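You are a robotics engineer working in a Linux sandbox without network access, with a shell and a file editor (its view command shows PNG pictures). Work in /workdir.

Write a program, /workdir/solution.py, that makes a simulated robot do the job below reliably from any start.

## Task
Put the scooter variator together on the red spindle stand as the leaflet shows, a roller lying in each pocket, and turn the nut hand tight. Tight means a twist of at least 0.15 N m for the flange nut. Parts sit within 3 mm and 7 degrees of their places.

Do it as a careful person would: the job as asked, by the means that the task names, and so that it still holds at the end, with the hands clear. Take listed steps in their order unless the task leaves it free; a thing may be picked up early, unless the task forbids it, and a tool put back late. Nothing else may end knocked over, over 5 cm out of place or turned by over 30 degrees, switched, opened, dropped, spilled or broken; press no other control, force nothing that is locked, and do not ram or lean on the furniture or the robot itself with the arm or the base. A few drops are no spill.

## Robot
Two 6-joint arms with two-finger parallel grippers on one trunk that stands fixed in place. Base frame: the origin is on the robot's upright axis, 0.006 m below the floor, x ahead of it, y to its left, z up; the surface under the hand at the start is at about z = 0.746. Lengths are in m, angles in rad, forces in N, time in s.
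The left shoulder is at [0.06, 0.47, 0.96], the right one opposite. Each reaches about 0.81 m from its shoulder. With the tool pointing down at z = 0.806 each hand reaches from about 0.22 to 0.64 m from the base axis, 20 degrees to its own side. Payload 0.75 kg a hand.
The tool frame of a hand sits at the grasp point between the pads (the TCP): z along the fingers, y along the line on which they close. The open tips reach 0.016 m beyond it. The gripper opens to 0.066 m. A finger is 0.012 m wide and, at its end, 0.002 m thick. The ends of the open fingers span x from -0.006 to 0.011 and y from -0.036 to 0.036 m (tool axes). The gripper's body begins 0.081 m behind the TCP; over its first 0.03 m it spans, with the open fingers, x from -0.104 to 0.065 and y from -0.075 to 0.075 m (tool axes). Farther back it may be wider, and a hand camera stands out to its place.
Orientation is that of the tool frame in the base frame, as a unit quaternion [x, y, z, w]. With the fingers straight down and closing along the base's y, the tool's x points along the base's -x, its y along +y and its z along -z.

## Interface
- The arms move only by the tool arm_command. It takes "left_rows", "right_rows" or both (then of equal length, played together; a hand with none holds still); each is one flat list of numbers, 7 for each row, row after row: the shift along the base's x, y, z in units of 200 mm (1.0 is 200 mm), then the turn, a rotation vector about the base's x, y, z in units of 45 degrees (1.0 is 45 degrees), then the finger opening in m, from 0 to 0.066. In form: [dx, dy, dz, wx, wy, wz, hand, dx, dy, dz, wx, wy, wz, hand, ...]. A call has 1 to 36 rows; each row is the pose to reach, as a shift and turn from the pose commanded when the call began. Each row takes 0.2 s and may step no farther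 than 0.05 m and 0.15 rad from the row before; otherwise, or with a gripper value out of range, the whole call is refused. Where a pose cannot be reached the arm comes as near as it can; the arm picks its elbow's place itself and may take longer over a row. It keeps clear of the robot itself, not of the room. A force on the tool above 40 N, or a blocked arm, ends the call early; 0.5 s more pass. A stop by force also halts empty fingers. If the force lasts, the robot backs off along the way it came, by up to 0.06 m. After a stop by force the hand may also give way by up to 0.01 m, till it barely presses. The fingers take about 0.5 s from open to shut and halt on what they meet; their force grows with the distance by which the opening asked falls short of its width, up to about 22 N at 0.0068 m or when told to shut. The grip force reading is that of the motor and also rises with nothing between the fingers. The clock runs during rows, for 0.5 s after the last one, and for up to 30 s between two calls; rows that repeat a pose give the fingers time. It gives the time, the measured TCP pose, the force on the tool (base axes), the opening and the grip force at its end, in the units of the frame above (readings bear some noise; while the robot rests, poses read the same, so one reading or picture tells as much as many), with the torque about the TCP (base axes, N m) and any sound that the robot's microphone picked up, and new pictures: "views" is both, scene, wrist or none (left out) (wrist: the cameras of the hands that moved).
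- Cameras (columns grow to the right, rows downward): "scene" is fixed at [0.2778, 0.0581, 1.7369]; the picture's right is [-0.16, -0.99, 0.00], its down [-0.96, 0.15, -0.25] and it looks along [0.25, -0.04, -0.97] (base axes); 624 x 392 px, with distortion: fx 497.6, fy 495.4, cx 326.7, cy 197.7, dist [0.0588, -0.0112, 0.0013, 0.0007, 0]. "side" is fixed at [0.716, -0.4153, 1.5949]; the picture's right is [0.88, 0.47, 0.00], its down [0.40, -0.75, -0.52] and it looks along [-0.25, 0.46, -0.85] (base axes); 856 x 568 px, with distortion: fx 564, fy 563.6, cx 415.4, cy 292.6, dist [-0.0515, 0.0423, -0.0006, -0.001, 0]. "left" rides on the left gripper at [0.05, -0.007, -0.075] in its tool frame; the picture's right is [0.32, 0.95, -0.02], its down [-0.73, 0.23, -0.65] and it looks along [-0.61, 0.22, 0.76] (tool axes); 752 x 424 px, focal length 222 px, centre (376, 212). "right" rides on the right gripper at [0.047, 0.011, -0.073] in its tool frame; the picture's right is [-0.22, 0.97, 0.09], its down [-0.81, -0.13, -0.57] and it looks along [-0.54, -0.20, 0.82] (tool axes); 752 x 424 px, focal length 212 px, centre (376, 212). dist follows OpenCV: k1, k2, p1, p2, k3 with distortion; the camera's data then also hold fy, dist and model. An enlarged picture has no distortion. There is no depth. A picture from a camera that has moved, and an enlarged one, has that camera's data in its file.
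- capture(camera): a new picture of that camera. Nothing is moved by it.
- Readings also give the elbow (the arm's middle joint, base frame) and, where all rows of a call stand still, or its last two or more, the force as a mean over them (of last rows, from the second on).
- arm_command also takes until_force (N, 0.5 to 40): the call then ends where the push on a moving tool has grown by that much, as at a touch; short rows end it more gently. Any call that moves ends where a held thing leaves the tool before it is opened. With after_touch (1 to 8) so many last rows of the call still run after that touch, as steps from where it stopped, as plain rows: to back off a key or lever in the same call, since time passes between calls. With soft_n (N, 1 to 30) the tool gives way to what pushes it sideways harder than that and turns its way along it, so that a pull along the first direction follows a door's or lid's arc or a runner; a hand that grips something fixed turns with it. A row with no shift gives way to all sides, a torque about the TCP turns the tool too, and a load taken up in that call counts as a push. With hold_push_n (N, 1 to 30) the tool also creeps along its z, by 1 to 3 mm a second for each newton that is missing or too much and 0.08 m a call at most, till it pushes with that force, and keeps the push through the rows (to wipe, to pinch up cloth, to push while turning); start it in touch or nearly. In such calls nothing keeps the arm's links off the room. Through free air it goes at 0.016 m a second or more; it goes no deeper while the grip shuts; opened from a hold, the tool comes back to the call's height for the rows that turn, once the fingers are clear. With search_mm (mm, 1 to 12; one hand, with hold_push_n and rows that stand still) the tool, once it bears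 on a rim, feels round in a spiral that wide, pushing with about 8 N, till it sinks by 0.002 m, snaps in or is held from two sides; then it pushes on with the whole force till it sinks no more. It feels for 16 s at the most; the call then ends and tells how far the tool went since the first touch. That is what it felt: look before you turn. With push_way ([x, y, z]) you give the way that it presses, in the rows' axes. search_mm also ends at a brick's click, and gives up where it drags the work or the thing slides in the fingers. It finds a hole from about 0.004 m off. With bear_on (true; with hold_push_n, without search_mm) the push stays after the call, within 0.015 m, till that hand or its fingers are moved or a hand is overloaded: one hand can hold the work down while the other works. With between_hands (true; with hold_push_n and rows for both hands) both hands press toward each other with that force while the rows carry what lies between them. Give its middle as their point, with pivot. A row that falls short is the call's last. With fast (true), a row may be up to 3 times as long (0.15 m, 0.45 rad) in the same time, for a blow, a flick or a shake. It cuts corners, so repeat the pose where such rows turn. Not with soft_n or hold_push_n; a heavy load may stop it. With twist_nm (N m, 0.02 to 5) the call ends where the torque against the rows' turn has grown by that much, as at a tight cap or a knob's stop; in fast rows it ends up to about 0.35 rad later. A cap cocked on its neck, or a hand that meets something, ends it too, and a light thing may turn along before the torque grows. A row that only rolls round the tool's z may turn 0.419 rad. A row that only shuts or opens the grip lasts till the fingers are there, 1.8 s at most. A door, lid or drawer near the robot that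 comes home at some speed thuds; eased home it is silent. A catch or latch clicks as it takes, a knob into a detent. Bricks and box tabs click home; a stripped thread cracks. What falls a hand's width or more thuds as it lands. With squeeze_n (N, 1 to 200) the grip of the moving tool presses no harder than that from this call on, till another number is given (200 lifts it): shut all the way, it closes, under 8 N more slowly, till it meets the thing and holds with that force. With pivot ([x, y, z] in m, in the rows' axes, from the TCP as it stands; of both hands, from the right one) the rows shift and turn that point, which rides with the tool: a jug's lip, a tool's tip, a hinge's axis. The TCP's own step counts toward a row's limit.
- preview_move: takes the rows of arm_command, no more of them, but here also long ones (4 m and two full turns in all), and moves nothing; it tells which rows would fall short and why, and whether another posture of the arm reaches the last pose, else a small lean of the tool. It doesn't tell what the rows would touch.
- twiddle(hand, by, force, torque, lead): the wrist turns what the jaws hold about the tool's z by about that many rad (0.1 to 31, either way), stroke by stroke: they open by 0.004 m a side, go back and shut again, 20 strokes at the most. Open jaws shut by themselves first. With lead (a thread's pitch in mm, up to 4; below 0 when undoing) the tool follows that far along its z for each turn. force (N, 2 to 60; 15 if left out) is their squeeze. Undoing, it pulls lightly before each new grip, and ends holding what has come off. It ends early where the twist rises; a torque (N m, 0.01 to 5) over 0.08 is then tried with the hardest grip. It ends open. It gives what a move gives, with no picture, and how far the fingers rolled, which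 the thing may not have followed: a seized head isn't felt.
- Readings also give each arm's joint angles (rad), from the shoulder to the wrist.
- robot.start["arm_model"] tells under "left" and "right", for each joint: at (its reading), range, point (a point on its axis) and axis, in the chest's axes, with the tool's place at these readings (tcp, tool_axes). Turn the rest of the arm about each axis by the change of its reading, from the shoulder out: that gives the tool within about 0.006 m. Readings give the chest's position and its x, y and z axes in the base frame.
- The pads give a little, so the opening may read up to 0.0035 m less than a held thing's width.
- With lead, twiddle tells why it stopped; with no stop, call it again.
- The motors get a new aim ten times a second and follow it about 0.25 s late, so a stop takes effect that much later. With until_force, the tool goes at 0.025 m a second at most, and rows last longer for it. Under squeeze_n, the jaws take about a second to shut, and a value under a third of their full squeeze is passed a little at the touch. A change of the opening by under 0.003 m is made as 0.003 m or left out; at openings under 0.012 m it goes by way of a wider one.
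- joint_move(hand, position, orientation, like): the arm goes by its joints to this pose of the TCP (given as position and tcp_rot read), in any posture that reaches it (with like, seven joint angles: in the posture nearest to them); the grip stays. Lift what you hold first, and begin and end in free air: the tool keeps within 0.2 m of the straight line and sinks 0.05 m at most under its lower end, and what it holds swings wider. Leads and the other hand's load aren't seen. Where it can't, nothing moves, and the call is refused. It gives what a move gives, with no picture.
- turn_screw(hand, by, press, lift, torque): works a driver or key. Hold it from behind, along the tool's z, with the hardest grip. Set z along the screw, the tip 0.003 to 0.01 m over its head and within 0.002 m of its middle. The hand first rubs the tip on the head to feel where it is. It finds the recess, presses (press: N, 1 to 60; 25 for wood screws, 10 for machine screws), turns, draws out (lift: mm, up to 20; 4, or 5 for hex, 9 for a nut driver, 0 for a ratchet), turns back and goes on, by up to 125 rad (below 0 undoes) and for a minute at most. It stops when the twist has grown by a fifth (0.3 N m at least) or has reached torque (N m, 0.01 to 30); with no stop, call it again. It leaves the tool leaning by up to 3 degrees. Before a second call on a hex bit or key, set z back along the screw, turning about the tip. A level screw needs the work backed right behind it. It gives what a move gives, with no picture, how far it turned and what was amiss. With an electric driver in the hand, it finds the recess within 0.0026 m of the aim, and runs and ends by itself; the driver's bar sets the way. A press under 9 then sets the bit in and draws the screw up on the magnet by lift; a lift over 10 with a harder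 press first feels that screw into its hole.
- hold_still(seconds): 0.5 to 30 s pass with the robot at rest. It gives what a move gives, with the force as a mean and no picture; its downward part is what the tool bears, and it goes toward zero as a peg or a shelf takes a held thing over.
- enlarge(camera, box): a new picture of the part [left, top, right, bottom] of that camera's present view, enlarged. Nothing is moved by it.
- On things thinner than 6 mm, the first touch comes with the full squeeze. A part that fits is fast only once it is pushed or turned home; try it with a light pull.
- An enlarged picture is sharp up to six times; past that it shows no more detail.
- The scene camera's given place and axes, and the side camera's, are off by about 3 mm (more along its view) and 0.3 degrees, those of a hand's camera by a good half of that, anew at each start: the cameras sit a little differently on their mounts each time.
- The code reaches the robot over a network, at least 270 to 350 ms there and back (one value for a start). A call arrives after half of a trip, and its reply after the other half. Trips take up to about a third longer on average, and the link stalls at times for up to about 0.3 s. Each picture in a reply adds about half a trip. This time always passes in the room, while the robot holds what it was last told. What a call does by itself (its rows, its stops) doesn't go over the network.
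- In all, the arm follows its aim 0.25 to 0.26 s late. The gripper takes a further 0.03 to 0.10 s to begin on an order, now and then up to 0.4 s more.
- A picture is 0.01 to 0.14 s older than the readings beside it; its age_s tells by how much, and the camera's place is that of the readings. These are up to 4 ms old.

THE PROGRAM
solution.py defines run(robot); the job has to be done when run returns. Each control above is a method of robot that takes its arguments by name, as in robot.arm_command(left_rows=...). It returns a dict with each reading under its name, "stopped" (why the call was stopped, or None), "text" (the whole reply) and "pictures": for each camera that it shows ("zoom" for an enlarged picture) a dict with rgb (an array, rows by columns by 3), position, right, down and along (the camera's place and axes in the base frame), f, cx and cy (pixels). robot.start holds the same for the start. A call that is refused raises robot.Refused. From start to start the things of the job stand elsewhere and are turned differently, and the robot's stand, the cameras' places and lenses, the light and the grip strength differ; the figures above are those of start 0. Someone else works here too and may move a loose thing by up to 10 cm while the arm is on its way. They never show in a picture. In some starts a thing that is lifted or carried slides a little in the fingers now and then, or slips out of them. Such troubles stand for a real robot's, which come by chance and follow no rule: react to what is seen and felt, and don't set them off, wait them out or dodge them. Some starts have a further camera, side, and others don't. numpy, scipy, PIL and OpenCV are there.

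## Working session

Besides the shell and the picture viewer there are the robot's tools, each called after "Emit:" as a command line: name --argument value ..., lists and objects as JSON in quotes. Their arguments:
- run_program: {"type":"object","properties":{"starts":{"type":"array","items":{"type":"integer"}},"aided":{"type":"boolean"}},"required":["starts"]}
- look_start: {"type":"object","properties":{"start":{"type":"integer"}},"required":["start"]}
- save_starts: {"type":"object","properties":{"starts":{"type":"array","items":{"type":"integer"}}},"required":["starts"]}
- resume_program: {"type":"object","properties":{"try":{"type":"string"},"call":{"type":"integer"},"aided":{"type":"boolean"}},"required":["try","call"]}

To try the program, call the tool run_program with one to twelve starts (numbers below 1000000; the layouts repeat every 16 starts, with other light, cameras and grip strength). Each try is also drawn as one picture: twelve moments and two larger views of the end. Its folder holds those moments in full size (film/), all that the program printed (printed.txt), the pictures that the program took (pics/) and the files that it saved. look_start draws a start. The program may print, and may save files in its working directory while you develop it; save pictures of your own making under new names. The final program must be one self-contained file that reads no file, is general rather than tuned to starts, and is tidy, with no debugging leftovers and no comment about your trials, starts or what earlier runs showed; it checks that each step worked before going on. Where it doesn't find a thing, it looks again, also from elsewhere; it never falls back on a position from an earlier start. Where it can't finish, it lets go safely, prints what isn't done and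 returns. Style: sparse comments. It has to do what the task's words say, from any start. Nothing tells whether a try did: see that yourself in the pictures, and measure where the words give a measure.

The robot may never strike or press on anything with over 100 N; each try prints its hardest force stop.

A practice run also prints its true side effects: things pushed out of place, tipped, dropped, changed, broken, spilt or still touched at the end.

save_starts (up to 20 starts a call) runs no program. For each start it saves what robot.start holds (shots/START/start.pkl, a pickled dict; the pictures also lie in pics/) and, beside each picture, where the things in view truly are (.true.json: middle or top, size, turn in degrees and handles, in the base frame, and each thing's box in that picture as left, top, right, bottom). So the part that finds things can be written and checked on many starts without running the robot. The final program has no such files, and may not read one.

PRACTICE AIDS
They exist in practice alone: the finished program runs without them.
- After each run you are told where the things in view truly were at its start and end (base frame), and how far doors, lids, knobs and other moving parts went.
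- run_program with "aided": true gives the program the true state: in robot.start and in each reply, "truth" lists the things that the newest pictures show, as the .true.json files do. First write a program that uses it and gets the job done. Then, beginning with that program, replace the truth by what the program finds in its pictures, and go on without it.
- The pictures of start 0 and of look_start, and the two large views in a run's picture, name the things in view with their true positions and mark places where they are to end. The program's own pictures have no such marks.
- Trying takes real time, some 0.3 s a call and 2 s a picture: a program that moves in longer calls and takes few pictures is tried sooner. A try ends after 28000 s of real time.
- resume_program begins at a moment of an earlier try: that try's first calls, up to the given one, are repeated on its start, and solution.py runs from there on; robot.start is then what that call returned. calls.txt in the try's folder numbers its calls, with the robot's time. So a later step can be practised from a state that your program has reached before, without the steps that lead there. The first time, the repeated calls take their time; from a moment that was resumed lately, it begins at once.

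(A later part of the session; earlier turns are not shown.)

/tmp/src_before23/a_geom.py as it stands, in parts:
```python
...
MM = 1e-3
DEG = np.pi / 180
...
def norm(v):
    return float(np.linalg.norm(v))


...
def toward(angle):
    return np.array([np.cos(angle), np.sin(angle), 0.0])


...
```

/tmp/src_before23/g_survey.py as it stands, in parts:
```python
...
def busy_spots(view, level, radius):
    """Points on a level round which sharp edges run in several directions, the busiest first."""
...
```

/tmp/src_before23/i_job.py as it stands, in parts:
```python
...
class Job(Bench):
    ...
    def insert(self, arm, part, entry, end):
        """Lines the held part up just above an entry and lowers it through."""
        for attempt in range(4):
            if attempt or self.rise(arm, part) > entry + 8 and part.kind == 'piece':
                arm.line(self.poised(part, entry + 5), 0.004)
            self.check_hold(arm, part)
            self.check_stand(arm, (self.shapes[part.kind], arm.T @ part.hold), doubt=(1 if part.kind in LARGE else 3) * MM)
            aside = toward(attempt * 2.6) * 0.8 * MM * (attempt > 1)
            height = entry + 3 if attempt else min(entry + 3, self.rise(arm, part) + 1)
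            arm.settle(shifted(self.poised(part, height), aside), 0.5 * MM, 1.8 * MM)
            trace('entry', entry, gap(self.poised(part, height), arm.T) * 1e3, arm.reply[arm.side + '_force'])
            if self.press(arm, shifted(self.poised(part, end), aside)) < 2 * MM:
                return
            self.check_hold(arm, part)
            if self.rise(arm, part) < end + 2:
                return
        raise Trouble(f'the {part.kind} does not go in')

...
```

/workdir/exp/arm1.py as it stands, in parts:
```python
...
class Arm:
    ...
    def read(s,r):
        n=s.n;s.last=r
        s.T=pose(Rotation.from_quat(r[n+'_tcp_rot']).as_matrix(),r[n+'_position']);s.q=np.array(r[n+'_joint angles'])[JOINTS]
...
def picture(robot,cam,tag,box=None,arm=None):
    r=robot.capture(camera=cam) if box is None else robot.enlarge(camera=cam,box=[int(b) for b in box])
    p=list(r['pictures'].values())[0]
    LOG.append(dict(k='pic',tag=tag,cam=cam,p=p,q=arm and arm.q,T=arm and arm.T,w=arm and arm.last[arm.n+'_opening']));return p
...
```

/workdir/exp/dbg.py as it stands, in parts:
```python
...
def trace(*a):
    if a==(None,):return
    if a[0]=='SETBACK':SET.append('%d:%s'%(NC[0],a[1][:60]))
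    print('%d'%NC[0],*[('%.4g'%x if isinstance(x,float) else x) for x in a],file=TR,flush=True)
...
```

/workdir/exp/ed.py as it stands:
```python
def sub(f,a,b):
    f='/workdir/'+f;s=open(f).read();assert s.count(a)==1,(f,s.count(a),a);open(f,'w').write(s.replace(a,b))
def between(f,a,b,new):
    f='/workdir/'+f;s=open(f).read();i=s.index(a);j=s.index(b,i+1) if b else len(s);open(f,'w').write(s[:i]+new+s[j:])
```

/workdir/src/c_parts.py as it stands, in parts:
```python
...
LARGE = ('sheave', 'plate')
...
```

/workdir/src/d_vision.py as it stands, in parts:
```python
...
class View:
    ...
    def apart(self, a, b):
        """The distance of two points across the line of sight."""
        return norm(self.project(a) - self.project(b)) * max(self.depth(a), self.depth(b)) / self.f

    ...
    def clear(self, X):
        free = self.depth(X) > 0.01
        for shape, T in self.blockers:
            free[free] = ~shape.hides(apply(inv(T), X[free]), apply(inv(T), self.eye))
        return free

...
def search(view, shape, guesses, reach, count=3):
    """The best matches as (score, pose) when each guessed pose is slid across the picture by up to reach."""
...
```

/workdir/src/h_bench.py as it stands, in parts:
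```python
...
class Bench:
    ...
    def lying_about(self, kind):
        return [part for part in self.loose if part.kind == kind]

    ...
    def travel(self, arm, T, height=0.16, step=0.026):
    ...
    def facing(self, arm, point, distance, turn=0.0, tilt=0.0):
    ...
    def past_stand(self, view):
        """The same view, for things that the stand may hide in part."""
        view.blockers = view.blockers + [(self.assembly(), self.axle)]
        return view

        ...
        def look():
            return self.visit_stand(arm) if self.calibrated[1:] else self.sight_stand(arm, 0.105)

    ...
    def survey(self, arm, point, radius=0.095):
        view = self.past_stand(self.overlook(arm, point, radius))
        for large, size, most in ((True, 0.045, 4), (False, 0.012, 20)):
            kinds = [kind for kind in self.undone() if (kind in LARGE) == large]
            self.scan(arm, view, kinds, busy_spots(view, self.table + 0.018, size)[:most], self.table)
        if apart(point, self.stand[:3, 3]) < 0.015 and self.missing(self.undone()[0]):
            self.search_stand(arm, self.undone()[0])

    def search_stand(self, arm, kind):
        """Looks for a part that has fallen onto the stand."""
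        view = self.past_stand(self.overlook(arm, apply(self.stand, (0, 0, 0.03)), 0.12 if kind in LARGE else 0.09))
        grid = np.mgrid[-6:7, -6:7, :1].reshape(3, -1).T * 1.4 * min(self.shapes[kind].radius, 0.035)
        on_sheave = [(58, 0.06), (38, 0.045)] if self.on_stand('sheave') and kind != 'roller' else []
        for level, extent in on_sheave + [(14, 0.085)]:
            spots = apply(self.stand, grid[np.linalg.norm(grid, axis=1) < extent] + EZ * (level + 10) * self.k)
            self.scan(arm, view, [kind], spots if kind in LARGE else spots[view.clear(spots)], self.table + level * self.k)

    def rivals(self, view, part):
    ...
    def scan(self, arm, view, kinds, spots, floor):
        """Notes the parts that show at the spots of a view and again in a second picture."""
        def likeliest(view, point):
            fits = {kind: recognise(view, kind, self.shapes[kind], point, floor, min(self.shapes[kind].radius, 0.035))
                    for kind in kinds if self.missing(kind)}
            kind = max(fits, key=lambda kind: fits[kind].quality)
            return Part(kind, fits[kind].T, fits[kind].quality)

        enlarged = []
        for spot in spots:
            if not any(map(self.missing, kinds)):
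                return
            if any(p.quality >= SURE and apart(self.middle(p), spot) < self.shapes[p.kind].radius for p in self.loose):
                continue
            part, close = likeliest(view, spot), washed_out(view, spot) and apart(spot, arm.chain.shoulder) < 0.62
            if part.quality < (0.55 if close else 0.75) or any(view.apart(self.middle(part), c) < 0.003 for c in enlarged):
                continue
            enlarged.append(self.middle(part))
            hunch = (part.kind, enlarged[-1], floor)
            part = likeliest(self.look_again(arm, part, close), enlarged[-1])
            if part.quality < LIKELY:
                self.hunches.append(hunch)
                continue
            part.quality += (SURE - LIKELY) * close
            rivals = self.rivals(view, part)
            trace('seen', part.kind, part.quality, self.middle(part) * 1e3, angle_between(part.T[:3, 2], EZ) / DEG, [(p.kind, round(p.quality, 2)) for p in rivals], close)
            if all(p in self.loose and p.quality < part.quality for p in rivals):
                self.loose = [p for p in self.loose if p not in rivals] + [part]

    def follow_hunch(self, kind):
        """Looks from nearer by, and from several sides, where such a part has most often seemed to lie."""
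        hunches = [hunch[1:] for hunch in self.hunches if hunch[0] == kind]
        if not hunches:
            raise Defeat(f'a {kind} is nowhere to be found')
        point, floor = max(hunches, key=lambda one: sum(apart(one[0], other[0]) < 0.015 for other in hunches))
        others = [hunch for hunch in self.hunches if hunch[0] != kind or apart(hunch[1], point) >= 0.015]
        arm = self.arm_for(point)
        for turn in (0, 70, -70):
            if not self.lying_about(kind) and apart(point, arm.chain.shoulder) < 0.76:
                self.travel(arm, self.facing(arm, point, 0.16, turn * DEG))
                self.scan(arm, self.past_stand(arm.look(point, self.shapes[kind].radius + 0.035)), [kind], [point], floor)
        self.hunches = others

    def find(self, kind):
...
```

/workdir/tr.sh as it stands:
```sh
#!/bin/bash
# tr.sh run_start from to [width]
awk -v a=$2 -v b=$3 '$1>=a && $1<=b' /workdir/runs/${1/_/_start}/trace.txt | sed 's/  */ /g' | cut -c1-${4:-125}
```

```bash
cd /workdir && export OMP_NUM_THREADS=1 OPENBLAS_NUM_THREADS=1 && python3 - <<'EOF'
exec(open('/workdir/exp/ed.py').read())
f='src/h_bench.py'
sub(f,"            self.scan(arm, view, kinds, busy_spots(","            self.hunches += self.scan(arm, view, kinds, busy_spots(")
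sub(f,"""            self.scan(arm, view, [kind], spots if kind in LARGE else spots[view.clear(spots)], self.table + level * self.k)
""","""            spots = spots if kind in LARGE else spots[view.clear(spots)]
            self.hunches += self.scan(arm, view, [kind], spots, self.table + level * self.k)
""")
sub(f,'''show at the spots of a view and again in a second picture."""''','''show at the spots of a view and again in a second picture; returns the other hunches."""''')
sub(f,"""        enlarged = []
        for spot in spots:
            if not any(map(self.missing, kinds)):
                return
""","""        enlarged, hunches = [], []
        for spot in spots:
            if not any(map(self.missing, kinds)):
                break
""")
sub(f,"self.hunches.append(hunch)","hunches.append(hunch)")
sub(f,"""                self.loose = [p for p in self.loose if p not in rivals] + [part]
""","""                self.loose = [p for p in self.loose if p not in rivals] + [part]
        return hunches
""")
sub(f,"        others = [hunch for","        self.hunches = [hunch for")
sub(f,"        self.hunches = others\n","")
sub(f,"apart(point, arm.chain.shoulder) < 0.76","apart(point, arm.chain.shoulder) < 0.8")
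EOF
./tr.sh 023_5003 600 800 150 | grep -v press | cut -c1-140 | head -120
```

```text
601 locate piece 0.83 0.68 123 [291.1 -13.1 799.3] d [-0.1 0. 0.1] [-0. 0.1 0. ]
601 hold change [ 0.1 0. -0.1] [-0. 0.1 -0. ]
602 locate group 0.67 0.60 633 [327.6 -12.4 742.4] d [-0.3 -0.1 0.3] [ 0.3 -0.3 -0.1]
605 entry 8 [-0.2 -0.2 0.8 14. -3.1 -4.2] [6.0, 11.6, -1.3]
611 locate piece 0.86 0.78 125 [291.6 -10.7 798.8] d [-0. -0.1 0.1] [-0.4 -0.1 -0.2]
611 hold change [ 0. -0.1 -0.1] [ 0.4 -0.1 0.2]
613 locate piece 0.92 0.84 132 [290.5 -11.8 803.7] d [ 0. 0.1 -0. ] [0.2 0.1 0.1]
613 hold change [-0. 0.1 0. ] [-0.2 0.1 -0.1]
614 locate group 0.71 0.65 655 [327.6 -12.3 742.3] d [ 0. 0.1 -0.1] [ 0.2 -0.1 -1.5]
617 entry 8 [ 0.2 0.1 -0.6 8.3 -0.7 -0.6] [1.5, 1.6, 0.4]
623 locate piece 0.85 0.78 125 [291.7 -9.1 799.4] d [-0. -0.1 0.1] [-0.5 -0.1 -0.2]
623 hold change [ 0. -0.1 -0.1] [ 0.5 -0.1 0.2]
625 locate piece 0.90 0.83 130 [289.2 -11.1 802.3] d [ 0. 0.1 -0. ] [ 0.2 -0. 0.1]
625 hold change [-0. 0.1 0. ] [-0.2 -0. -0.1]
626 locate group 0.70 0.62 634 [327.7 -12.6 742.3] d [ 0.1 -0.3 -0. ] [ 0.1 -0.1 -1.3]
627 entry 8 [ 0.7 -0.9 0.2 3.8 -0.9 1. ] [-2.0, -2.7, 2.1]
633 locate piece 0.84 0.72 127 [293. -9.2 800.2] d [-0. -0.1 0.1] [-0.4 0.1 -0.1]
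633 hold change [ 0. -0.1 -0.1] [0.4 0.1 0.1]
635 locate piece 0.87 0.79 137 [290.3 -11.4 803.8] d [ 0.1 0. -0.1] [ 0. -0.1 0. ]
635 hold change [-0.1 0. 0.1] [-0. -0.1 -0. ]
636 locate group 0.71 0.64 646 [327.5 -12.9 742.2] d [-0.2 -0.2 -0.1] [-0. -0.1 -0.1]
640 entry 8 [-0.4 0.4 -0.6 -0.6 5.3 -0.9] [0.5, -0.1, -0.2]
646 locate piece 0.77 0.61 131 [291.5 -7.9 798.5] d [-0. -0.2 0.1] [-0.6 -0. -0.1]
646 hold change [ 0. -0.2 -0.1] [ 0.6 -0.1 0. ]
646 SETBACK the piece does not go in
652 locate group 0.66 0.61 1008 [327.3 -11.1 742. ] d [-0.3 1.8 -0.2] [ 0.2 0.1 -3.5]
652 locate piece 0.74 0.59 164 [349.5 19.8 792.9] d [-0.1 0. -7.7] [ 3.5 -1. 0.7]
653 locate piece 0.79 0.67 167 [349.6 19.4 792.4] d [ 0. -0.4 1.2] [ 1.1 -0.7 -0.5]
653 RESULT piece 0.7857 0.6652 [ 0. -0.4 1.2] 1.305 0.1289
653 locate piece 0.81 0.76 118 [290.8 -7.3 802.7] d [ 1.4 -0.1 2.1] [ 3.7 -0.8 -0.2]
654 locate piece 0.81 0.43 128 [291.3 -6.9 800.8] d [1.9 0.3 9.6] [ 3.2 -2.7 -0.2]
654 RESULT piece 0.8144 0.4322 [1.9 0.3 9.6] 4.177 -0.5394
654 locate piece 0.00 0.00 0 [342.9 -45.8 791.2] d [ 0. 0. -9.4] [0. 0. 0.]
654 ===== piece 1.2
656 recognise piece 0.83 0.53 128 [292.9 -7.5 800.5] 11.58
656 locate piece 0.86 0.53 118 [290.7 -7.2 800.1] d [-0.6 -0.3 -0.7] [-0.3 -0. 0.2]
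656 cheapest piece 0.1906
656 grasp piece 12.37 [ 1.2 0.7 1.4 -0.3 1. 1.4] True 0
659 locate piece 0.84 0.74 198 [290.8 -7.8 799.6] d [-2.1 -0.3 -0.9] [0.9 7.5 0.5]
659 cheapest piece 0.1438
659 grasp piece 4.303 [ 1.1 0.7 1.3 -0.1 1. 1.3] True 0
662 shut 16.8 17.9 29.2 [0.9 0.2 0.8] [1.2, 2.0, 3.6]
663 locate piece 0.75 0.63 139 [291.1 -7.2 799.4] d [ 0.1 -0.1 -0.4] [-0.3 0.9 0.1]
663 hold change [-0.1 -0.1 0.4] [ 0.4 0.9 -0.1]
664 locate group 0.69 0.65 639 [327.6 -12.1 742.3] d [ 0.3 -1. 0.3] [ 0.4 -0.2 -5.4]
670 entry 8 [-0.1 -0.4 -0.3 -2.2 1.3 0.5] [-0.1, -0.4, 0.0]
676 locate piece 0.77 0.66 137 [292.1 -1.1 798.2] d [ 0.1 -0. -0.1] [-0.1 -0.2 -0.1]
676 hold change [-0.1 -0. 0.1] [ 0.1 -0.2 0.1]
678 locate piece 0.84 0.67 138 [289.9 -2.2 803.1] d [ 0.1 0. -0.1] [ 0.1 -0.1 0. ]
678 hold change [-0.1 0. 0.1] [-0.1 -0.1 -0. ]
679 locate group 0.71 0.65 648 [327.3 -12.5 742.3] d [-0.3 -0.4 0. ] [ 0.1 -0.1 -6. ]
682 entry 8 [ 0.2 0.4 -0.3 -0.6 -3.2 -0.5] [1.3, 1.2, -1.0]
688 locate piece 0.81 0.72 135 [293. 2.3 798.1] d [ 0.5 -0.2 0.3] [-0.9 -2.2 -0.3]
688 hold change [-0.5 -0.1 -0.3] [ 0.2 -2.4 0.2]
690 locate piece 0.84 0.70 142 [291.8 -1.5 803.9] d [0. 0.1 0.1] [ 0.3 -0.1 0.2]
690 hold change [ 0. 0.1 -0. ] [-0.3 0. -0.2]
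691 locate group 0.72 0.63 656 [327. -13.2 742. ] d [-0.3 -0.7 -0.3] [-0.2 -0.1 -1.3]
694 entry 8 [ 0.8 -0.6 0.9 8.9 -0.5 -1.2] [0.4, -0.4, 3.2]
701 locate group 0.71 0.65 1046 [326.6 -11.7 742.3] d [-0.4 1.5 0.3] [-0.1 0.4 2. ]
701 locate piece 0.72 0.56 161 [354.5 12.9 794.7] d [ 0.4 -1.7 -6.3] [-0.3 -3. -1.3]
702 locate piece 0.84 0.73 142 [354.9 14. 792.4] d [ 0.7 -0.6 0.9] [ 0.5 -1. 0.7]
702 RESULT piece 0.8363 0.7317 [ 0.7 -0.6 0.9] 1.165 -0.5319
702 locate piece 0.82 0.72 154 [290.8 -0.4 794.4] d [ 0.8 0.4 -6.6] [ 0.6 1.8 -1.8]
703 locate piece 0.82 0.73 140 [290.9 0. 792.7] d [0.8 0.9 1.2] [ 0.5 1.5 -0.1]
703 RESULT piece 0.8177 0.7282 [0.8 0.9 1.2] 1.597 -1.95
703 locate piece 0.00 0.00 0 [335.5 -48.7 791.5] d [ 0. 0. -9.4] [0. 0. 0.]
703 ===== piece 1.216
703 SETBACK a place to look at is out of reach
708 locate group 0.71 0.67 1048 [326.6 -11.8 742.4] d [ 0. -0.2 0.1] [-0.1 0.4 -0.9]
708 locate piece 0.73 0.58 152 [355.3 13.3 793.5] d [ 0.7 -0.6 -7.5] [ 0.1 -3.7 -0.8]
709 locate piece 0.80 0.66 155 [355.2 13.3 792.9] d [ 0.6 -0.6 1.3] [-0.9 -2.6 0.1]
709 RESULT piece 0.7985 0.6635 [ 0.6 -0.6 1.3] 2.705 -0.6122
709 locate piece 0.84 0.79 145 [290.9 -0.8 795.1] d [ 0.6 -0.3 -5.9] [ 0.8 1.6 -1.2]
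710 locate piece 0.82 0.77 136 [291.1 -0.3 793.2] d [0.8 0.2 1.6] [0.5 1. 0.1]
710 RESULT piece 0.8247 0.7672 [0.8 0.2 1.6] 1.097 -1.178
710 locate piece 0.00 0.00 0 [334.9 -49. 791.6] d [ 0. 0. -9.4] [0. 0. 0.]
734 seen piece 1.427 [ 487.4 -332.4 763. ] 0.2466 [] False
734 ===== piece 1.427
737 recognise piece 0.86 0.68 178 [ 487. -333.3 755.5] 0.2747
737 locate piece 0.87 0.72 175 [ 487.1 -333.2 755.6] d [-0.5 -1.2 0.1] [ 0.3 -0.5 0. ]
737 cheapest piece 0.1613
737 grasp piece 0.07345 [ 0.3 0.6 1.6 -0. 0.8 -0.8] True 0
740 locate piece 0.82 0.66 201 [ 487.6 -333.8 755.6] d [ 0.6 -0.5 0.1] [ 1.4 -1.6 -0.5]
740 cheapest piece 0.186
740 grasp piece 3.117 [ 0.3 0.6 1.7 0. 0.8 -0.8] True 0
743 shut 16.8 17.9 29 [0.4 0.7 0.7] [2.9, 0.9, 3.2]
745 locate piece 0.72 0.45 133 [ 485.6 -334.3 777.4] d [-0. -0.2 -0.4] [-2.1 0.8 -0.4]
745 hold change [ 0.2 -0.1 0.4] [0.2 2.2 0.3]
751 locate piece 0.78 0.48 137 [335.1 -50.2 814.5] d [0.1 0.8 1. ] [ 0.4 -0.6 0.5]
751 hold change [ 0.7 0.3 -1.1] [-0.7 0.2 -0.4]
752 locate group 0.69 0.54 864 [327.8 -11.8 742.7] d [1.2 0. 0.2] [-0.1 -0.1 -0.4]
753 entry 19.3 [ -0.3 0.1 -0.8 4.3 -13. 3.1] [-3.8, -5.5, 2.2]
758 locate piece 0.69 0.40 132 [336.5 -47. 800.6] d [-0. -0.2 -0.1] [-0.4 0.1 -0.1]
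758 hold change [-0.1 -0.1 0.1] [ 0.2 -0.3 0.1]
759 locate group 0.73 0.63 819 [328. -12.1 742.6] d [ 0.2 -0.3 -0.1] [-0.1 -0.2 1.1]
771 entry 8 [ -0.2 0.7 -0.2 -23.2 10.4 1.4] [1.2, 3.3, -0.6]
777 locate group 0.70 0.69 1040 [327.4 -11.6 742.4] d [-0.6 0.5 -0.2] [-0.2 0. 0.5]
777 locate piece 0.73 0.56 156 [354.2 15.3 793.2] d [-0.7 0.7 -7.7] [4.5 0.2 2.4]
778 locate piece 0.78 0.64 158 [354.2 15.1 792.7] d [-0.7 0.4 1.2] [ 2.4 0.8 -0.5]
778 RESULT piece 0.7755 0.6417 [-0.7 0.4 1.2] 2.56 1.801
778 locate piece 0.86 0.79 147 [290.9 -1.5 794.1] d [ 0.1 -0.6 -6.8] [0.6 1.4 0.6]
779 locate piece 0.86 0.80 145 [290.9 -1.2 792.8] d [ 0.1 -0.3 1.3] [ 0.4 1.5 -0.1]
779 RESULT piece 0.8611 0.8039 [ 0.1 -0.3 1.3] 1.555 0.5018
779 locate piece 0.85 0.81 142 [335.8 -49. 793.9] d [-0.6 -0.4 -7.1] [-0.7 -0.8 -0.2]
780 locate piece 0.88 0.80 142 [336. -49. 792.8] d [-0.4 -0.4 1.3] [-0.6 -0.5 0.1]
780 RESULT piece 0.879 0.8046 [-0.4 -0.4 1.3] 0.8112 -0.1424
780 ===== spacer 1.237
780 SETBACK a place to look at is out of reach
785 locate group 0.75 0.72 1342 [327.1 -11.9 742.6] d [-0.2 -0.3 0.2] [-0. 0.1 -0. ]
785 locate spacer 0.00 0.00 0 [327.1 -11.9 812. ] d [ 0. 0. -9.4] [0. 0. 0.]
```

```bash
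cd /workdir && grep -E "seen (piece|spacer)" runs/023_start5003/trace.txt | cut -c1-120; ./tr.sh 023_5003 580 646 150 | grep -E "press|grasp|entry|>" | cut -c1-140; ./tr.sh 023_5003 670 701 150 | grep -E "press|entry" | cut -c1-140
```

```text
143 seen piece 1.448 [ 475.1 -301.6  762.1] 0.0783 [] False
152 seen piece 1.216 [ 827.  -106.6  762.7] 42.31 [] False
154 seen spacer 1.237 [840.2 -50.  766.7] 90.03 [] False
158 seen piece 1.571 [ 556.9 -288.1  763.2] 0.1555 [] False
734 seen piece 1.427 [ 487.4 -332.4  763. ] 0.2466 [] False
848 seen spacer 1.154 [520.3 283.  758. ] 0.02541 [] False
580 grasp piece 0.04525 [ 0.4 0.8 1.2 -0. 1.1 -1. ] True 0
596 entry 19.3 [ 0. 0.4 -1. -7.7 -0.1 3.4] [0.3, 1.6, 2.2]
597 press 1.602 [-0.2 0.1 1.9 0.1 -2.4 0.7] [0.8, 1.9, 2.8] 0.0168
598 press 0 [ 1.3 -0.1 1.3 2.2 -4.5 -1.4] [-1.1, -1.3, 2.7] 0.0168
599 press -3 [ 0.9 -0.4 -2.5 8.1 -6.7 0.2] [1.6, 2.3, 4.5] 0.0168
605 entry 8 [-0.2 -0.2 0.8 14. -3.1 -4.2] [6.0, 11.6, -1.3]
606 press 1.531 [ 1.5 0.6 6.9 12. -9.1 -0.3] [-4.8, -10.6, 8.4] 0.0168
607 press 0 [ 1.8 1.4 6.8 12.1 -7. 1.8] [-4.2, -8.5, 8.0] 0.0168
608 press 0.8119 [ 1.7 1.4 6.8 12.1 -7. 1.8] [-3.1, -7.0, 7.3] 0.0168
609 press -2.188 [ 1.9 1.7 6.6 14. -7.1 -2.2] [-3.2, -6.2, 14.2] 0.0168
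617 entry 8 [ 0.2 0.1 -0.6 8.3 -0.7 -0.6] [1.5, 1.6, 0.4]
618 press 1.76 [ 1.2 0.6 6.9 8.1 -6.9 -0.8] [-2.9, -9.6, 6.6] 0.0168
619 press 0 [ 1.3 1.1 6.8 10. -7. -2.8] [-2.4, -6.8, 9.7] 0.0168
620 press 0.8007 [ 1.3 1.6 6.8 12. -7. -2.8] [1.1, 3.8, 10.7] 0.0168
621 press -2.211 [ 1.5 2.1 6.7 13.9 -9.1 -6.9] [-2.3, -4.7, 14.5] 0.0168
627 entry 8 [ 0.7 -0.9 0.2 3.8 -0.9 1. ] [-2.0, -2.7, 2.1]
628 press 2.553 [ 0.8 -0.4 7.1 1.7 -0.9 -3.2] [-3.4, -8.5, 6.7] 0.0168
629 press 0 [ 1.8 1.1 6.9 11.7 -5.2 -1.4] [0.3, 0.2, 11.6] 0.0168
630 press 0.8773 [ 1.8 1.3 7. 11.6 -5.2 -1.4] [-4.5, -8.9, 7.6] 0.0168
631 press -2.021 [ 2.3 2. 6.5 13.5 -7.3 -3.4] [-3.5, -5.0, 12.6] 0.0168
640 entry 8 [-0.4 0.4 -0.6 -0.6 5.3 -0.9] [0.5, -0.1, -0.2]
641 press 1.805 [ 1.2 1. 6.6 8.9 -7.2 -1.6] [1.7, 3.3, 12.8] 0.0168
642 press 0 [ 1.2 1.2 6.6 8.9 -7.2 -1.6] [-3.8, -7.1, 11.4] 0.0168
643 press 0.6471 [ 1.6 1.8 6.8 8.9 -7.2 -1.5] [0.2, 1.3, 9.7] 0.0168
644 press -2.153 [ 1.4 2.5 6.7 13. -5.3 -3.5] [-0.5, -0.8, 14.1] 0.0168
670 entry 8 [-0.1 -0.4 -0.3 -2.2 1.3 0.5] [-0.1, -0.4, 0.0]
671 press 0.6127 [ 0.8 0.3 6.8 4.9 -5.7 -1.8] [-2.7, -3.4, 10.1] 0.0168
672 press 0 [ 1.4 2.2 6.8 12.6 -8.6 -3.9] [0.8, -1.1, 12.8] 0.0168
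673 press 0.8436 [ 1.3 2.5 6.8 14.6 -8.8 -3.9] [1.8, 6.1, 9.5] 0.0168
674 press -2.17 [ 1.4 2.7 6.7 16.5 -9.1 -5.9] [-0.4, -0.7, 13.4] 0.0168
682 entry 8 [ 0.2 0.4 -0.3 -0.6 -3.2 -0.5] [1.3, 1.2, -1.0]
683 press 2.06 [ 0.5 0.8 6.6 4.9 -6.3 -0.9] [1.3, 3.1, 9.7] 0.0168
684 press 0 [ 0.8 1.3 6.6 8.8 -6.9 -2.9] [-1.2, -2.5, 8.9] 0.0168
685 press 0.5773 [ 0.5 1.5 6.5 10.8 -7.3 -2.9] [-1.7, -3.0, 8.3] 0.0168
686 press -2.537 [ 1.3 3. 6. 20. -12.9 -1.2] [1.4, 4.7, 14.4] 0.0168
694 entry 8 [ 0.8 -0.6 0.9 8.9 -0.5 -1.2] [0.4, -0.4, 3.2]
695 press 3.285 [-0.3 0.1 3. 0.1 -3.4 -1.5] [-3.5, -8.4, 1.4] 0.0168
696 press 0 [-0.2 0.7 0.3 2.3 -1.8 -3.6] [-1.6, -1.9, 3.5] 0.0168
```

```bash
cd /workdir && cat > exp/pst.py <<'EOF'
import glob,re,sys,numpy as np
np.set_printoptions(precision=1,suppress=True)
def vec(s):return np.array(s.split(),float)
R={19.3:[],8:[]}
for d in sorted(sum((glob.glob('runs/%s_start*'%a) for a in sys.argv[1:]),[])):
    L=open(d+'/trace.txt').read().split('\n');kind=None
    for i,l in enumerate(L):
        if '=====' in l:kind=l.split()[2]
        m=re.search(r'locate (piece|group) .*?\[(.*?)\]',l)
        if m:
            if m[1]=='piece':P=vec(m[2])
            else:G=vec(m[2])
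        m=re.search(r'entry (\S+) \[(.*?)\]',l)
        if m and kind=='piece':
            e=vec(m[2]);pr=[]
            for l2 in L[i+1:]:
                m2=re.search(r'press \S+ \[(.*?)\]',l2)
                if not m2:break
                pr.append(vec(m2[1]))
            if not pr:continue
            r=(P-G)[:2];r/=np.linalg.norm(r);B=np.array([r,[-r[1],r[0]]])
            R[float(m[1])].append((d[5:],l.split()[0],B@e[:2],B@pr[0][:2],pr[-1][2],len(pr),np.degrees(np.arctan2(r[1],r[0]))))
for k,v in R.items():
    ok=[x for x in v if x[4]<2];print(k,len(v),'ok',len(ok),'radial of ok',np.percentile([x[3][0] for x in ok],[0,5,25,50,75,95,100]))
    for x in v:
        if x[4]>=2:print('  ',x[0],x[1],x[2],x[3],x[4],int(x[6]))
EOF
python3 exp/pst.py 019 020 021 022 023
```

```text
19.3 124 ok 121 radial of ok [-2.3 -1.3 -0.5 -0.1  0.3  0.8  1.1]
   019_start15 709 [0.4 0.2] [0.6 2.4] 9.5 -7
   021_start116 646 [0.4 0.7] [2.3 2.4] 7.1 -4
   021_start116 657 [-0.1  0.3] [2.  2.5] 7.3 -5
8 159 ok 125 radial of ok [-1.8 -0.8 -0.3  0.   0.4  0.9  1.3]
   019_start119 605 [ 0.1 -0.3] [-0.3  1.3] 7.0 -48
   019_start15 724 [ 0.2 -0.3] [0.6 0.5] 7.1 -1
   019_start2 568 [-0.9 -1.2] [-1.8  2.7] 7.6 -71
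   021_start116 530 [-0.4 -0. ] [-2.3 -0.1] 6.9 -127
   021_start116 541 [ 0.3 -0. ] [-0.   0.2] 6.8 -126
   021_start116 553 [0.3 0.7] [-0.9  0.1] 6.4 -125
   021_start117 504 [-0.4 -0.3] [ 1.2 -0.1] 3.7 69
   021_start117 558 [-0.4  0.3] [-0.6 -0.1] 6.8 -174
   021_start117 571 [0.3 0.3] [-0.4 -1.3] 6.2 -174
   021_start117 591 [0.1 0.7] [-1.5  0.5] 6.6 -174
   022_start127 652 [ 0.2 -0. ] [-0.9  0. ] 6.8 -109
   022_start127 665 [-0.3 -0. ] [-0.7  0.5] 6.9 -108
   022_start128 518 [0.  0.4] [-0.9  0.8] 7.0 -72
   022_start131 592 [ 0.1 -0.5] [-1.6  0. ] 7.4 -118
   022_start132 553 [-0.1 -0.1] [-0.1  1.2] 6.6 -19
   023_start140 461 [-0.   0.4] [-0.2  1.1] 5.5 -65
   023_start140 567 [-0.3 -0.6] [-0.6 -1.3] 6.6 171
   023_start141 527 [0.1 0.2] [-0.1  1.5] 7.0 -2
   023_start143 624 [-0.4  0. ] [0.7 1.5] 5.9 6
   023_start143 694 [-0.5  0. ] [-1.4  0.1] 7.1 -110
   023_start143 704 [ 0.4 -0.1] [-0.6 -0.2] 7.4 -110
   023_start143 719 [0.4 0.1] [-0.7 -0.1] 7.0 -110
   023_start143 730 [-0.6  0.3] [-0.3  0.5] 7.3 -108
   023_start2056 534 [0.1 0.4] [-0.2  0.7] 6.4 -2
   023_start4005 552 [0.3 0.3] [-0.4  1.2] 6.6 -64
   023_start5003 605 [0.2 0.2] [-1.5 -0.6] 6.6 -178
   023_start5003 617 [-0.2 -0.1] [-1.2 -0.6] 6.7 179
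   023_start5003 627 [-0.7  0.9] [-0.8  0.4] 6.5 177
   023_start5003 640 [ 0.4 -0.4] [-1.2 -1. ] 6.7 177
   023_start5003 670 [0.  0.4] [-0.8 -0.4] 6.7 172
   023_start5003 682 [-0.1 -0.4] [-0.3 -0.9] 6.0 164
   023_start6007 582 [-0.3  0.1] [-2.1  1.3] 6.8 -78
   023_start6007 593 [ 0.3 -0.5] [-0.7 -0. ] 7.0 -74
   023_start6007 604 [0.6 0. ] [-1.5  0.6] 6.6 -74
```

```bash
cd /workdir && export OMP_NUM_THREADS=1 OPENBLAS_NUM_THREADS=1 && python3 - <<'EOF'
exec(open('/workdir/exp/ed.py').read())
f='src/h_bench.py'
sub(f,"""        for turn in (0, 70, -70):
            if not self.lying_about(kind) and apart(point, arm.chain.shoulder) < 0.8:
                self.travel(arm, self.facing(arm, point, 0.16, turn * DEG))
                self.scan(arm, self.past_stand(arm.look(point, self.shapes[kind].radius + 0.035)), [kind], [point], floor)
""","""        for turn in (0, 70, -70):
            self.travel(arm, self.facing(arm, point, 0.16, turn * DEG))
            self.scan(arm, self.past_stand(arm.look(point, self.shapes[kind].radius + 0.035)), [kind], [point], floor)
            if self.lying_about(kind):
                return
""")
sub(f,"""            self.hunches += self.scan(arm, view, kinds, busy_spots(view, self.table + 0.018, size)[:most], self.table)
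""","""            spots = [spot for spot in busy_spots(view, self.table + 0.018, size)
                     if any(apart(spot, other.chain.shoulder) < 0.82 for other in self.arms)]
            self.hunches += self.scan(arm, view, kinds, spots[:most], self.table)
""")
sub('src/i_job.py',"""            aside = toward(attempt * 2.6) * 0.8 * MM * (attempt > 1)
""","""            aside = toward(attempt * 2.6) * 0.8 * MM * (attempt > 1)
            if part.kind == 'piece' and not end:   # held against its rib, a piece clears the end of the plate's notch
                aside += (self.axle @ part.seat)[:3, 0] * 0.8 * MM
""")
EOF
./tr.sh 023_143 335 372 150 | cut -c1-130; ./tr.sh 023_6007 440 516 150 | grep -E "press|entry|SETB|RESULT|grasp|group" | cut -c1-130
```

```text
335 press 0.2605 [ 2.3 2.4 6.3 11.7 -11. -5.4] [-0.2, -0.1, 7.8] 0.0132
336 press -2.74 [ 2.7 2.6 6.2 14.5 -11.2 -2.6] [-1.4, -0.9, 14.0] 0.0132
338 locate roller 0.89 0.79 100 [317.6 -23.2 790.1] d [ 0. 0. -0.1] [-9.1 -0.2 -0.3]
338 hold change [-0. -0. 0.1] [ 0. -0. 0.1]
340 locate roller 0.87 0.71 99 [315.4 -26. 795.8] d [-0. 0. 0.1] [0. 0. 0.1]
340 hold change [-0. 0. -0.1] [-0. 0. -0.1]
341 locate group 0.73 0.56 594 [314.4 1.4 733.4] d [ 0.2 0.3 -0. ] [ 0.1 -0.2 0. ]
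342 entry 12 [-0.1 -0.4 0.6 -0.6 -0.3 -3.3] [-3.3, -5.7, 2.8]
343 press 2.363 [ 1.1 1.6 6.3 9.1 -5.1 -1.1] [-3.1, -6.3, 7.6] 0.0132
344 press 0 [ 1.7 1.9 6.1 13.3 -6.7 1.5] [-1.1, -1.1, 9.0] 0.0132
345 press 0.133 [ 1.8 2.1 6. 10.5 -6.6 1.7] [-5.1, -9.0, 8.2] 0.0132
346 press -2.989 [ 1.9 2.3 6. 11.9 -8. 1.6] [-1.2, -0.9, 15.9] 0.0132
348 locate roller 0.89 0.82 97 [317. -23. 790.1] d [-0. 0. -0.] [6.4 0.1 0. ]
348 hold change [-0. 0. 0.] [ 0. -0. 0.]
350 locate roller 0.87 0.69 100 [316. -25.4 794.7] d [-0. -0. 0.1] [-6. -0.1 0. ]
350 hold change [ 0. 0. -0.1] [ 0. 0. -0.]
351 locate group 0.73 0.52 590 [314.4 1.4 733.2] d [-0. -0. -0.1] [ 0.1 -0.1 0.3]
352 entry 12 [ 0.3 -0.5 -0.4 -4.7 0.9 0.7] [-4.0, -7.4, 1.5]
353 press 1.291 [ 1.3 2.4 6.3 7.8 -6.6 0. ] [2.3, 4.5, 12.6] 0.0132
354 press 0 [ 1.5 2.7 6.3 12. -8.2 -0.1] [3.0, 3.6, 12.8] 0.0132
355 press 0.2654 [ 1.5 2.8 6.3 12. -8.3 2.7] [1.3, 5.0, 11.0] 0.0132
356 press -2.734 [ 1.7 3. 6.2 16.3 -9.9 5.3] [-3.5, -5.6, 15.4] 0.0132
358 locate roller 0.89 0.81 100 [317.3 -22.9 790.2] d [ 0. 0. -0.1] [-6.2 -0.1 -0.1]
358 hold change [-0. -0. 0.1] [-0. -0. 0.]
360 locate roller 0.84 0.60 100 [316.7 -25.3 795.2] d [ 0. 0. -0.] [-0. -0. -0.]
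360 hold change [-0. -0. 0.] [ 0. -0. 0.]
361 locate group 0.73 0.52 587 [314.3 1.6 733.3] d [-0.1 0.2 0.1] [ 0.1 -0.1 0.8]
362 entry 12 [-0.3 1.1 0.5 2.8 4.5 0.3] [-3.5, -5.7, 1.5]
363 press 2.206 [ 1.5 1.3 6.4 8.2 -4.2 -0.2] [0.1, -0.5, 5.0] 0.0132
364 press 0 [ 1.7 1.5 6.3 10.9 -7.1 -3.2] [-1.6, -3.2, 7.9] 0.0132
365 press 0.3034 [ 1.7 1.7 6.3 10.9 -7. -3.2] [0.3, -0.6, 8.6] 0.0132
366 press -2.697 [ 1.8 1.8 6.3 9.4 -8.4 -3.1] [-1.6, -4.0, 12.7] 0.0132
368 locate roller 0.90 0.82 100 [317.2 -23.2 790. ] d [-0. -0. 0.] [0.1 0. 0. ]
368 hold change [ 0. 0. -0.] [-0. 0. -0.]
368 SETBACK the roller does not go in
369 locate roller 0.89 0.80 100 [317.2 -23.1 790. ] d [-0. -0. 0.] [0. 0. 0.]
369 hold change [ 0. 0. -0.] [-0. 0. -0.]
369 cheapest table 0.368
369 set down 0.3745 [ 0.8 0.4 2.1 -0. 0.6 0. ] [1. 0. 0.] [ 319.3 -230. 742.2] 0
440 press 0 [ 0.7 0.3 -0.3 -2.2 0.4 -4.2] [3.9, 5.1, -1.4] 0.0128
445 locate group 0.82 0.82 1052 [315.9 2. 738.6] d [1.5 0. 0. ] [-0.2 -0.2 -7.8]
448 locate group 0.86 0.83 1000 [315.6 2.1 738.4] d [-0.2 0. -0.2] [-0. -0.3 0.1]
451 grasp plate 5.244 [ 0.1 1.1 0.8 0. 1.3 -0.7] True 0
454 grasp plate 5.148 [ 0.1 1.1 0.8 0. 1.3 -0.7] True 0
466 locate group 0.81 0.70 164 [315.3 2.2 738.9] d [-0.4 0.1 0.5] [-0. -0. 0.1]
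469 entry 38.3 [-0.1 0.3 -0.2 3.8 7.3 1.5] [-0.5, 0.6, -4.2]
470 press 7.179 [ 0.8 -0.7 7.2 0.1 4.8 4.1] [1.2, 0.0, 1.9] 0.0238
471 press 0 [ 0.8 -1.2 3.9 -2. 1.4 0.2] [0.8, -1.5, 2.2] 0.0238
472 press 0 [ 0.4 0.1 -0.1 -1.2 -1.6 3.7] [5.2, -8.7, -0.7] 0.0238
474 locate group 0.78 0.70 228 [315.6 2.5 738.3] d [ 0.3 0.3 -0.6] [-0. -0.1 0.3]
475 entry 22.3 [-0.1 0.3 -0.9 6.6 0.3 2.4] [6.6, -11.7, -3.8]
476 press 15.35 [ 0.3 -0.9 17.6 -4.4 -2.6 -2.3] [0.7, -0.6, 5.5] 0.0238
477 press 9.644 [ 0.5 -0.8 16.7 -6.8 1. -5.2] [-2.3, 3.6, 12.7] 0.0238
478 press 10.69 [ 0.4 -0.8 16.5 -4.4 -2.7 -2.2] [-1.5, 3.9, 10.8] 0.0238
479 press 7.544 [ 0. -0.7 12.4 -3.2 -1.2 -3.5] [-1.9, 2.0, 10.5] 0.024
480 press 4.358 [ 0.1 -0.7 12.3 -3.2 -1.2 -3.5] [-2.2, 4.1, 12.7] 0.024
481 press 6.259 [ 0.1 -0.7 12.1 -3.2 -1.2 -3.5] [0.5, -0.3, 13.0] 0.024
482 press 3.058 [ 0.1 -0.7 11.9 -1.5 -2.3 -3.4] [-3.2, 5.7, 14.0] 0.024
486 locate group 0.78 0.71 339 [315.3 2.7 738.7] d [-0.3 0.2 0.4] [-0. -0. -0.2]
487 entry 22.3 [-0.5 0.3 0. 5. 7.4 2.1] [-0.9, 1.0, -3.1]
488 press 16.35 [ 0.7 -0.6 17.6 -5.3 1.9 3.2] [1.3, -1.5, 2.7] 0.024
489 press 9.616 [ 0.6 -1. 16.5 -7.3 -1.5 3.7] [-2.1, 4.2, 10.9] 0.024
490 press 10.48 [ 0.7 -1. 16.4 -6.8 -4.5 2.9] [-3.5, 8.4, 11.0] 0.024
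491 press 7.356 [ 0.7 -1.1 16.3 -7.8 -6.2 3.1] [-3.4, 5.4, 11.9] 0.024
495 locate group 0.77 0.56 334 [315.5 2.8 739.1] d [0.3 0.1 0.3] [-0. 0. -0.1]
496 entry 22.3 [ 0.4 -0.9 0.8 4.6 -0.8 -3.4] [-2.8, 4.8, 1.1]
497 press 17.15 [-0.6 -0.2 17.4 -1.5 0.9 1.4] [-0.3, -0.7, 2.2] 0.024
498 press 9.36 [-0.1 0. 12. -6.8 -0.6 2. ] [-1.4, 3.1, 8.1] 0.0238
499 press 3.957 [ 0. -0.1 11.8 -4.3 0.1 3.6] [-8.9, 17.5, 12.2] 0.0238
500 press 5.755 [ 0. -0.1 11.7 -4.3 0.1 3.6] [-6.1, 10.0, 9.1] 0.0238
501 press 2.656 [ 0.2 -0.3 11.2 -3.6 -2.7 4.1] [-5.7, 9.9, 14.1] 0.0238
505 locate group 0.78 0.38 313 [315.4 2.9 739. ] d [-0.1 0.1 -0.1] [-0. 0. -0.]
507 entry 22.3 [-0. 0.9 0.1 0.8 1.1 -1.7] [-3.4, 5.9, 0.5]
508 press 16.38 [ 0.8 -0.9 17.4 -1.9 -0.2 -2.3] [0.3, -1.0, 2.6] 0.024
509 press 9.38 [ 0.6 -1.7 16.1 -5.2 -5.1 0.3] [-3.3, 4.8, 15.4] 0.0238
510 press 10.13 [ 0.6 -1.7 16.1 -6.6 -4.2 -1.6] [-2.0, 5.7, 12.3] 0.0238
511 press 7.144 [ 0.6 -1.8 16.1 -9.5 -5.2 -2.8] [-3.3, 5.9, 17.1] 0.0238
512 SETBACK the plate does not go in
```

```bash
cd /workdir && cat > exp/ast.py <<'EOF'
import glob,re,sys,numpy as np,collections
def vec(s):return np.array(s.split(),float)
C=collections.defaultdict(list)
for d in sorted(sum((glob.glob('runs/%s_start*'%a) for a in sys.argv[1:]),[])):
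    kind=None;last=None;n=0
    for l in open(d+'/trace.txt').read().split('\n')+['===== = x']:
        m=re.search(r' entry (\S+) \[',l)
        if '=====' in l or 'SETBACK' in l or m and m[1]!=last:
            if n:C[kind,last].append('F' if 'go in' in l else n)
            n=0;last=None
        if '=====' in l:kind=l.split()[2]
        if m:last=m[1];n+=1
for k,v in C.items():print(k,dict(sorted(collections.Counter(map(str,v)).items())))
EOF
mv exp/ast.py exp/tries.py; python3 exp/tries.py 019 020 021 022 023
```

```text
('boss', '71') {'1': 44, '2': 1}
('sheave', '71') {'1': 45}
('sheave', '35') {'1': 43, '2': 2}
('roller', '12') {'1': 265, '2': 14, '3': 3, '4': 2, 'F': 11}
('plate', '38.3') {'1': 41}
('plate', '22.3') {'1': 32, '2': 5, '4': 3, 'F': 1}
('piece', '19.3') {'1': 119, '2': 1, '3': 1}
('piece', '8') {'1': 115, '2': 13, '3': 2, '4': 3, 'F': 2}
('spacer', '22.3') {'1': 38}
('spacer', '6.3') {'1': 40, '2': 1, '4': 1}
('nut', '13.3') {'1': 38, '2': 1, '4': 1, 'F': 5}
```

```bash
cd /workdir && grep -c "roller does not go in" runs/0{19,20,21,22,23}_start*/trace.txt | grep -v ":0"; echo; grep -c "nut does not go in" runs/0{19,20,21,22,23}_start*/trace.txt | grep -v ":0"; python3 exp/tries.py 022 023
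```

```text
runs/019_start113/trace.txt:3
runs/019_start120/trace.txt:6
runs/021_start118/trace.txt:1
runs/023_start143/trace.txt:1

runs/019_start116/trace.txt:5
('boss', '71') {'1': 24}
('sheave', '71') {'1': 24}
('sheave', '35') {'1': 23, '2': 1}
('roller', '12') {'1': 135, '2': 6, '3': 1, '4': 1, 'F': 1}
('plate', '38.3') {'1': 24}
('plate', '22.3') {'1': 16, '2': 4, '4': 3, 'F': 1}
('piece', '19.3') {'1': 71}
('piece', '8') {'1': 71, '2': 9, '3': 2, '4': 1, 'F': 2}
('spacer', '22.3') {'1': 23}
('spacer', '6.3') {'1': 23, '2': 1, '4': 1}
('nut', '13.3') {'1': 22, '2': 1}
```

```bash
cd /workdir && sed -n '/def insert/,/def place/p' src/i_job.py && sed -n '/def survey/,/def upended/p' src/h_bench.py && sed -n '/def piece_shape/,/def nut_shape/p' src/c_parts.py
```

```text
    def insert(self, arm, part, entry, end):
        """Lines the held part up just above an entry and lowers it through."""
        for attempt in range(4):
            if attempt or self.rise(arm, part) > entry + 8 and part.kind == 'piece':
                arm.line(self.poised(part, entry + 5), 0.004)
            self.check_hold(arm, part)
            self.check_stand(arm, (self.shapes[part.kind], arm.T @ part.hold), doubt=(1 if part.kind in LARGE else 3) * MM)
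            aside = toward(attempt * 2.6) * 0.8 * MM * (attempt > 1)
            if part.kind == 'piece' and not end:   # held against its rib, a piece clears the end of the plate's notch
                aside += (self.axle @ part.seat)[:3, 0] * 0.8 * MM
            height = entry + 3 if attempt else min(entry + 3, self.rise(arm, part) + 1)
            arm.settle(shifted(self.poised(part, height), aside), 0.5 * MM, 1.8 * MM)
            trace('entry', entry, gap(self.poised(part, height), arm.T) * 1e3, arm.reply[arm.side + '_force'])
            if self.press(arm, shifted(self.poised(part, end), aside)) < 2 * MM:
                return
            self.check_hold(arm, part)
            if self.rise(arm, part) < end + 2:
                return
        raise Trouble(f'the {part.kind} does not go in')

    def place(self, arm, part):
    def survey(self, arm, point, radius=0.095):
        view = self.past_stand(self.overlook(arm, point, radius))
        for large, size, most in ((True, 0.045, 4), (False, 0.012, 20)):
            kinds = [kind for kind in self.undone() if (kind in LARGE) == large]
            spots = [spot for spot in busy_spots(view, self.table + 0.018, size)
                     if any(apart(spot, other.chain.shoulder) < 0.82 for other in self.arms)]
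            self.hunches += self.scan(arm, view, kinds, spots[:most], self.table)
        if apart(point, self.stand[:3, 3]) < 0.015 and self.missing(self.undone()[0]):
            self.search_stand(arm, self.undone()[0])

    def search_stand(self, arm, kind):
        """Looks for a part that has fallen onto the stand."""
        view = self.past_stand(self.overlook(arm, apply(self.stand, (0, 0, 0.03)), 0.12 if kind in LARGE else 0.09))
        grid = np.mgrid[-6:7, -6:7, :1].reshape(3, -1).T * 1.4 * min(self.shapes[kind].radius, 0.035)
        on_sheave = [(58, 0.06), (38, 0.045)] if self.on_stand('sheave') and kind != 'roller' else []
        for level, extent in on_sheave + [(14, 0.085)]:
            spots = apply(self.stand, grid[np.linalg.norm(grid, axis=1) < extent] + EZ * (level + 10) * self.k)
            spots = spots if kind in LARGE else spots[view.clear(spots)]
            self.hunches += self.scan(arm, view, [kind], spots, self.table + level * self.k)

    def rivals(self, view, part):
        """The known parts that a newly seen one may be taken for."""
        centre, radius = self.middle(part), self.shapes[part.kind].radius
        return [p for p in self.loose + self.fitted if norm(self.middle(p) - centre) < 0.013
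                or p.kind == part.kind and view.apart(self.middle(p), centre) < 0.85 * radius]

    def look_again(self, arm, part, close):
        """An enlargement from where the hand is, or from close by, where the hand's shade brings out a white part."""
        lookout, centre = arm.T, self.middle(part)
        if close:
            self.travel(arm, self.facing(arm, centre, 0.085))
        view = self.past_stand(arm.look(centre, self.shapes[part.kind].radius + 0.015))
        if close:
            self.travel(arm, lookout)
        return view

    def scan(self, arm, view, kinds, spots, floor):
        """Notes the parts that show at the spots of a view and again in a second picture; returns the other hunches."""
        def likeliest(view, point):
            fits = {kind: recognise(view, kind, self.shapes[kind], point, floor, min(self.shapes[kind].radius, 0.035))
                    for kind in kinds if self.missing(kind)}
            kind = max(fits, key=lambda kind: fits[kind].quality)
            return Part(kind, fits[kind].T, fits[kind].quality)

        enlarged, hunches = [], []
        for spot in spots:
            if not any(map(self.missing, kinds)):
                break
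            if any(p.quality >= SURE and apart(self.middle(p), spot) < self.shapes[p.kind].radius for p in self.loose):
                continue
            part, close = likeliest(view, spot), washed_out(view, spot) and apart(spot, arm.chain.shoulder) < 0.62
            if part.quality < (0.55 if close else 0.75) or any(view.apart(self.middle(part), c) < 0.003 for c in enlarged):
                continue
            enlarged.append(self.middle(part))
            hunch = (part.kind, enlarged[-1], floor)
            part = likeliest(self.look_again(arm, part, close), enlarged[-1])
            if part.quality < LIKELY:
                hunches.append(hunch)
                continue
            part.quality += (SURE - LIKELY) * close
            rivals = self.rivals(view, part)
            trace('seen', part.kind, part.quality, self.middle(part) * 1e3, angle_between(part.T[:3, 2], EZ) / DEG, [(p.kind, round(p.quality, 2)) for p in rivals], close)
            if all(p in self.loose and p.quality < part.quality for p in rivals):
                self.loose = [p for p in self.loose if p not in rivals] + [part]
        return hunches

    def follow_hunch(self, kind):
        """Looks from nearer by, and from several sides, where such a part has most often seemed to lie."""
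        hunches = [hunch[1:] for hunch in self.hunches if hunch[0] == kind]
        if not hunches:
            raise Defeat(f'a {kind} is nowhere to be found')
        point, floor = max(hunches, key=lambda one: sum(apart(one[0], other[0]) < 0.015 for other in hunches))
        self.hunches = [hunch for hunch in self.hunches if hunch[0] != kind or apart(hunch[1], point) >= 0.015]
        arm = self.arm_for(point)
        for turn in (0, 70, -70):
            self.travel(arm, self.facing(arm, point, 0.16, turn * DEG))
            self.scan(arm, self.past_stand(arm.look(point, self.shapes[kind].radius + 0.035)), [kind], [point], floor)
            if self.lying_about(kind):
                return

    def find(self, kind):
        while not self.lying_about(kind):
            if self.tour:
                point = self.tour.pop(0)
                self.survey(self.arm_for(point), point)
            else:
                self.follow_hunch(kind)
        return max(self.lying_about(kind), key=lambda p: min(p.quality, SURE) - 0.1 * apart(p.T[:3, 3], self.stand[:3, 3]))

    def upended(self, arm, kind, T):
def piece_shape(scale):
    """Its slot opens along x."""
    s = Shape(scale, 0.8)
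    for half in (np.eye(3), MIRROR):
        s.line([(-6, 0, 16), (-6, 9.5, 16), (5, 9.5, 16), (5, 1.8, 16), (-1.95, 1.8, 16), (-1.95, 0, 16)], half)
        for x in (-6, 5):
            s.line([(x, 9.5, 16), (x, 9.5, 8), (x, 6, 8), (x, 6, 1)], half)
        s.line([(-6, 9.5, 8), (5, 9.5, 8)], half)
        s.line([(5, 1.8, 16), (5, 1.8, 1)], half)
        s.line([(-5, 0, 0), (-5, 5, 0), (4, 5, 0), (4, 2.8, 0)], half)
        s.box((-6, 5), (1.8, 9.5), (8, 16), half)
        s.box((-6, 5), (1.8, 6), (1, 16), half)
    s.box((-6, -1.95), (-6, 6), (1, 16))
    return s


def nut_shape(scale):
```

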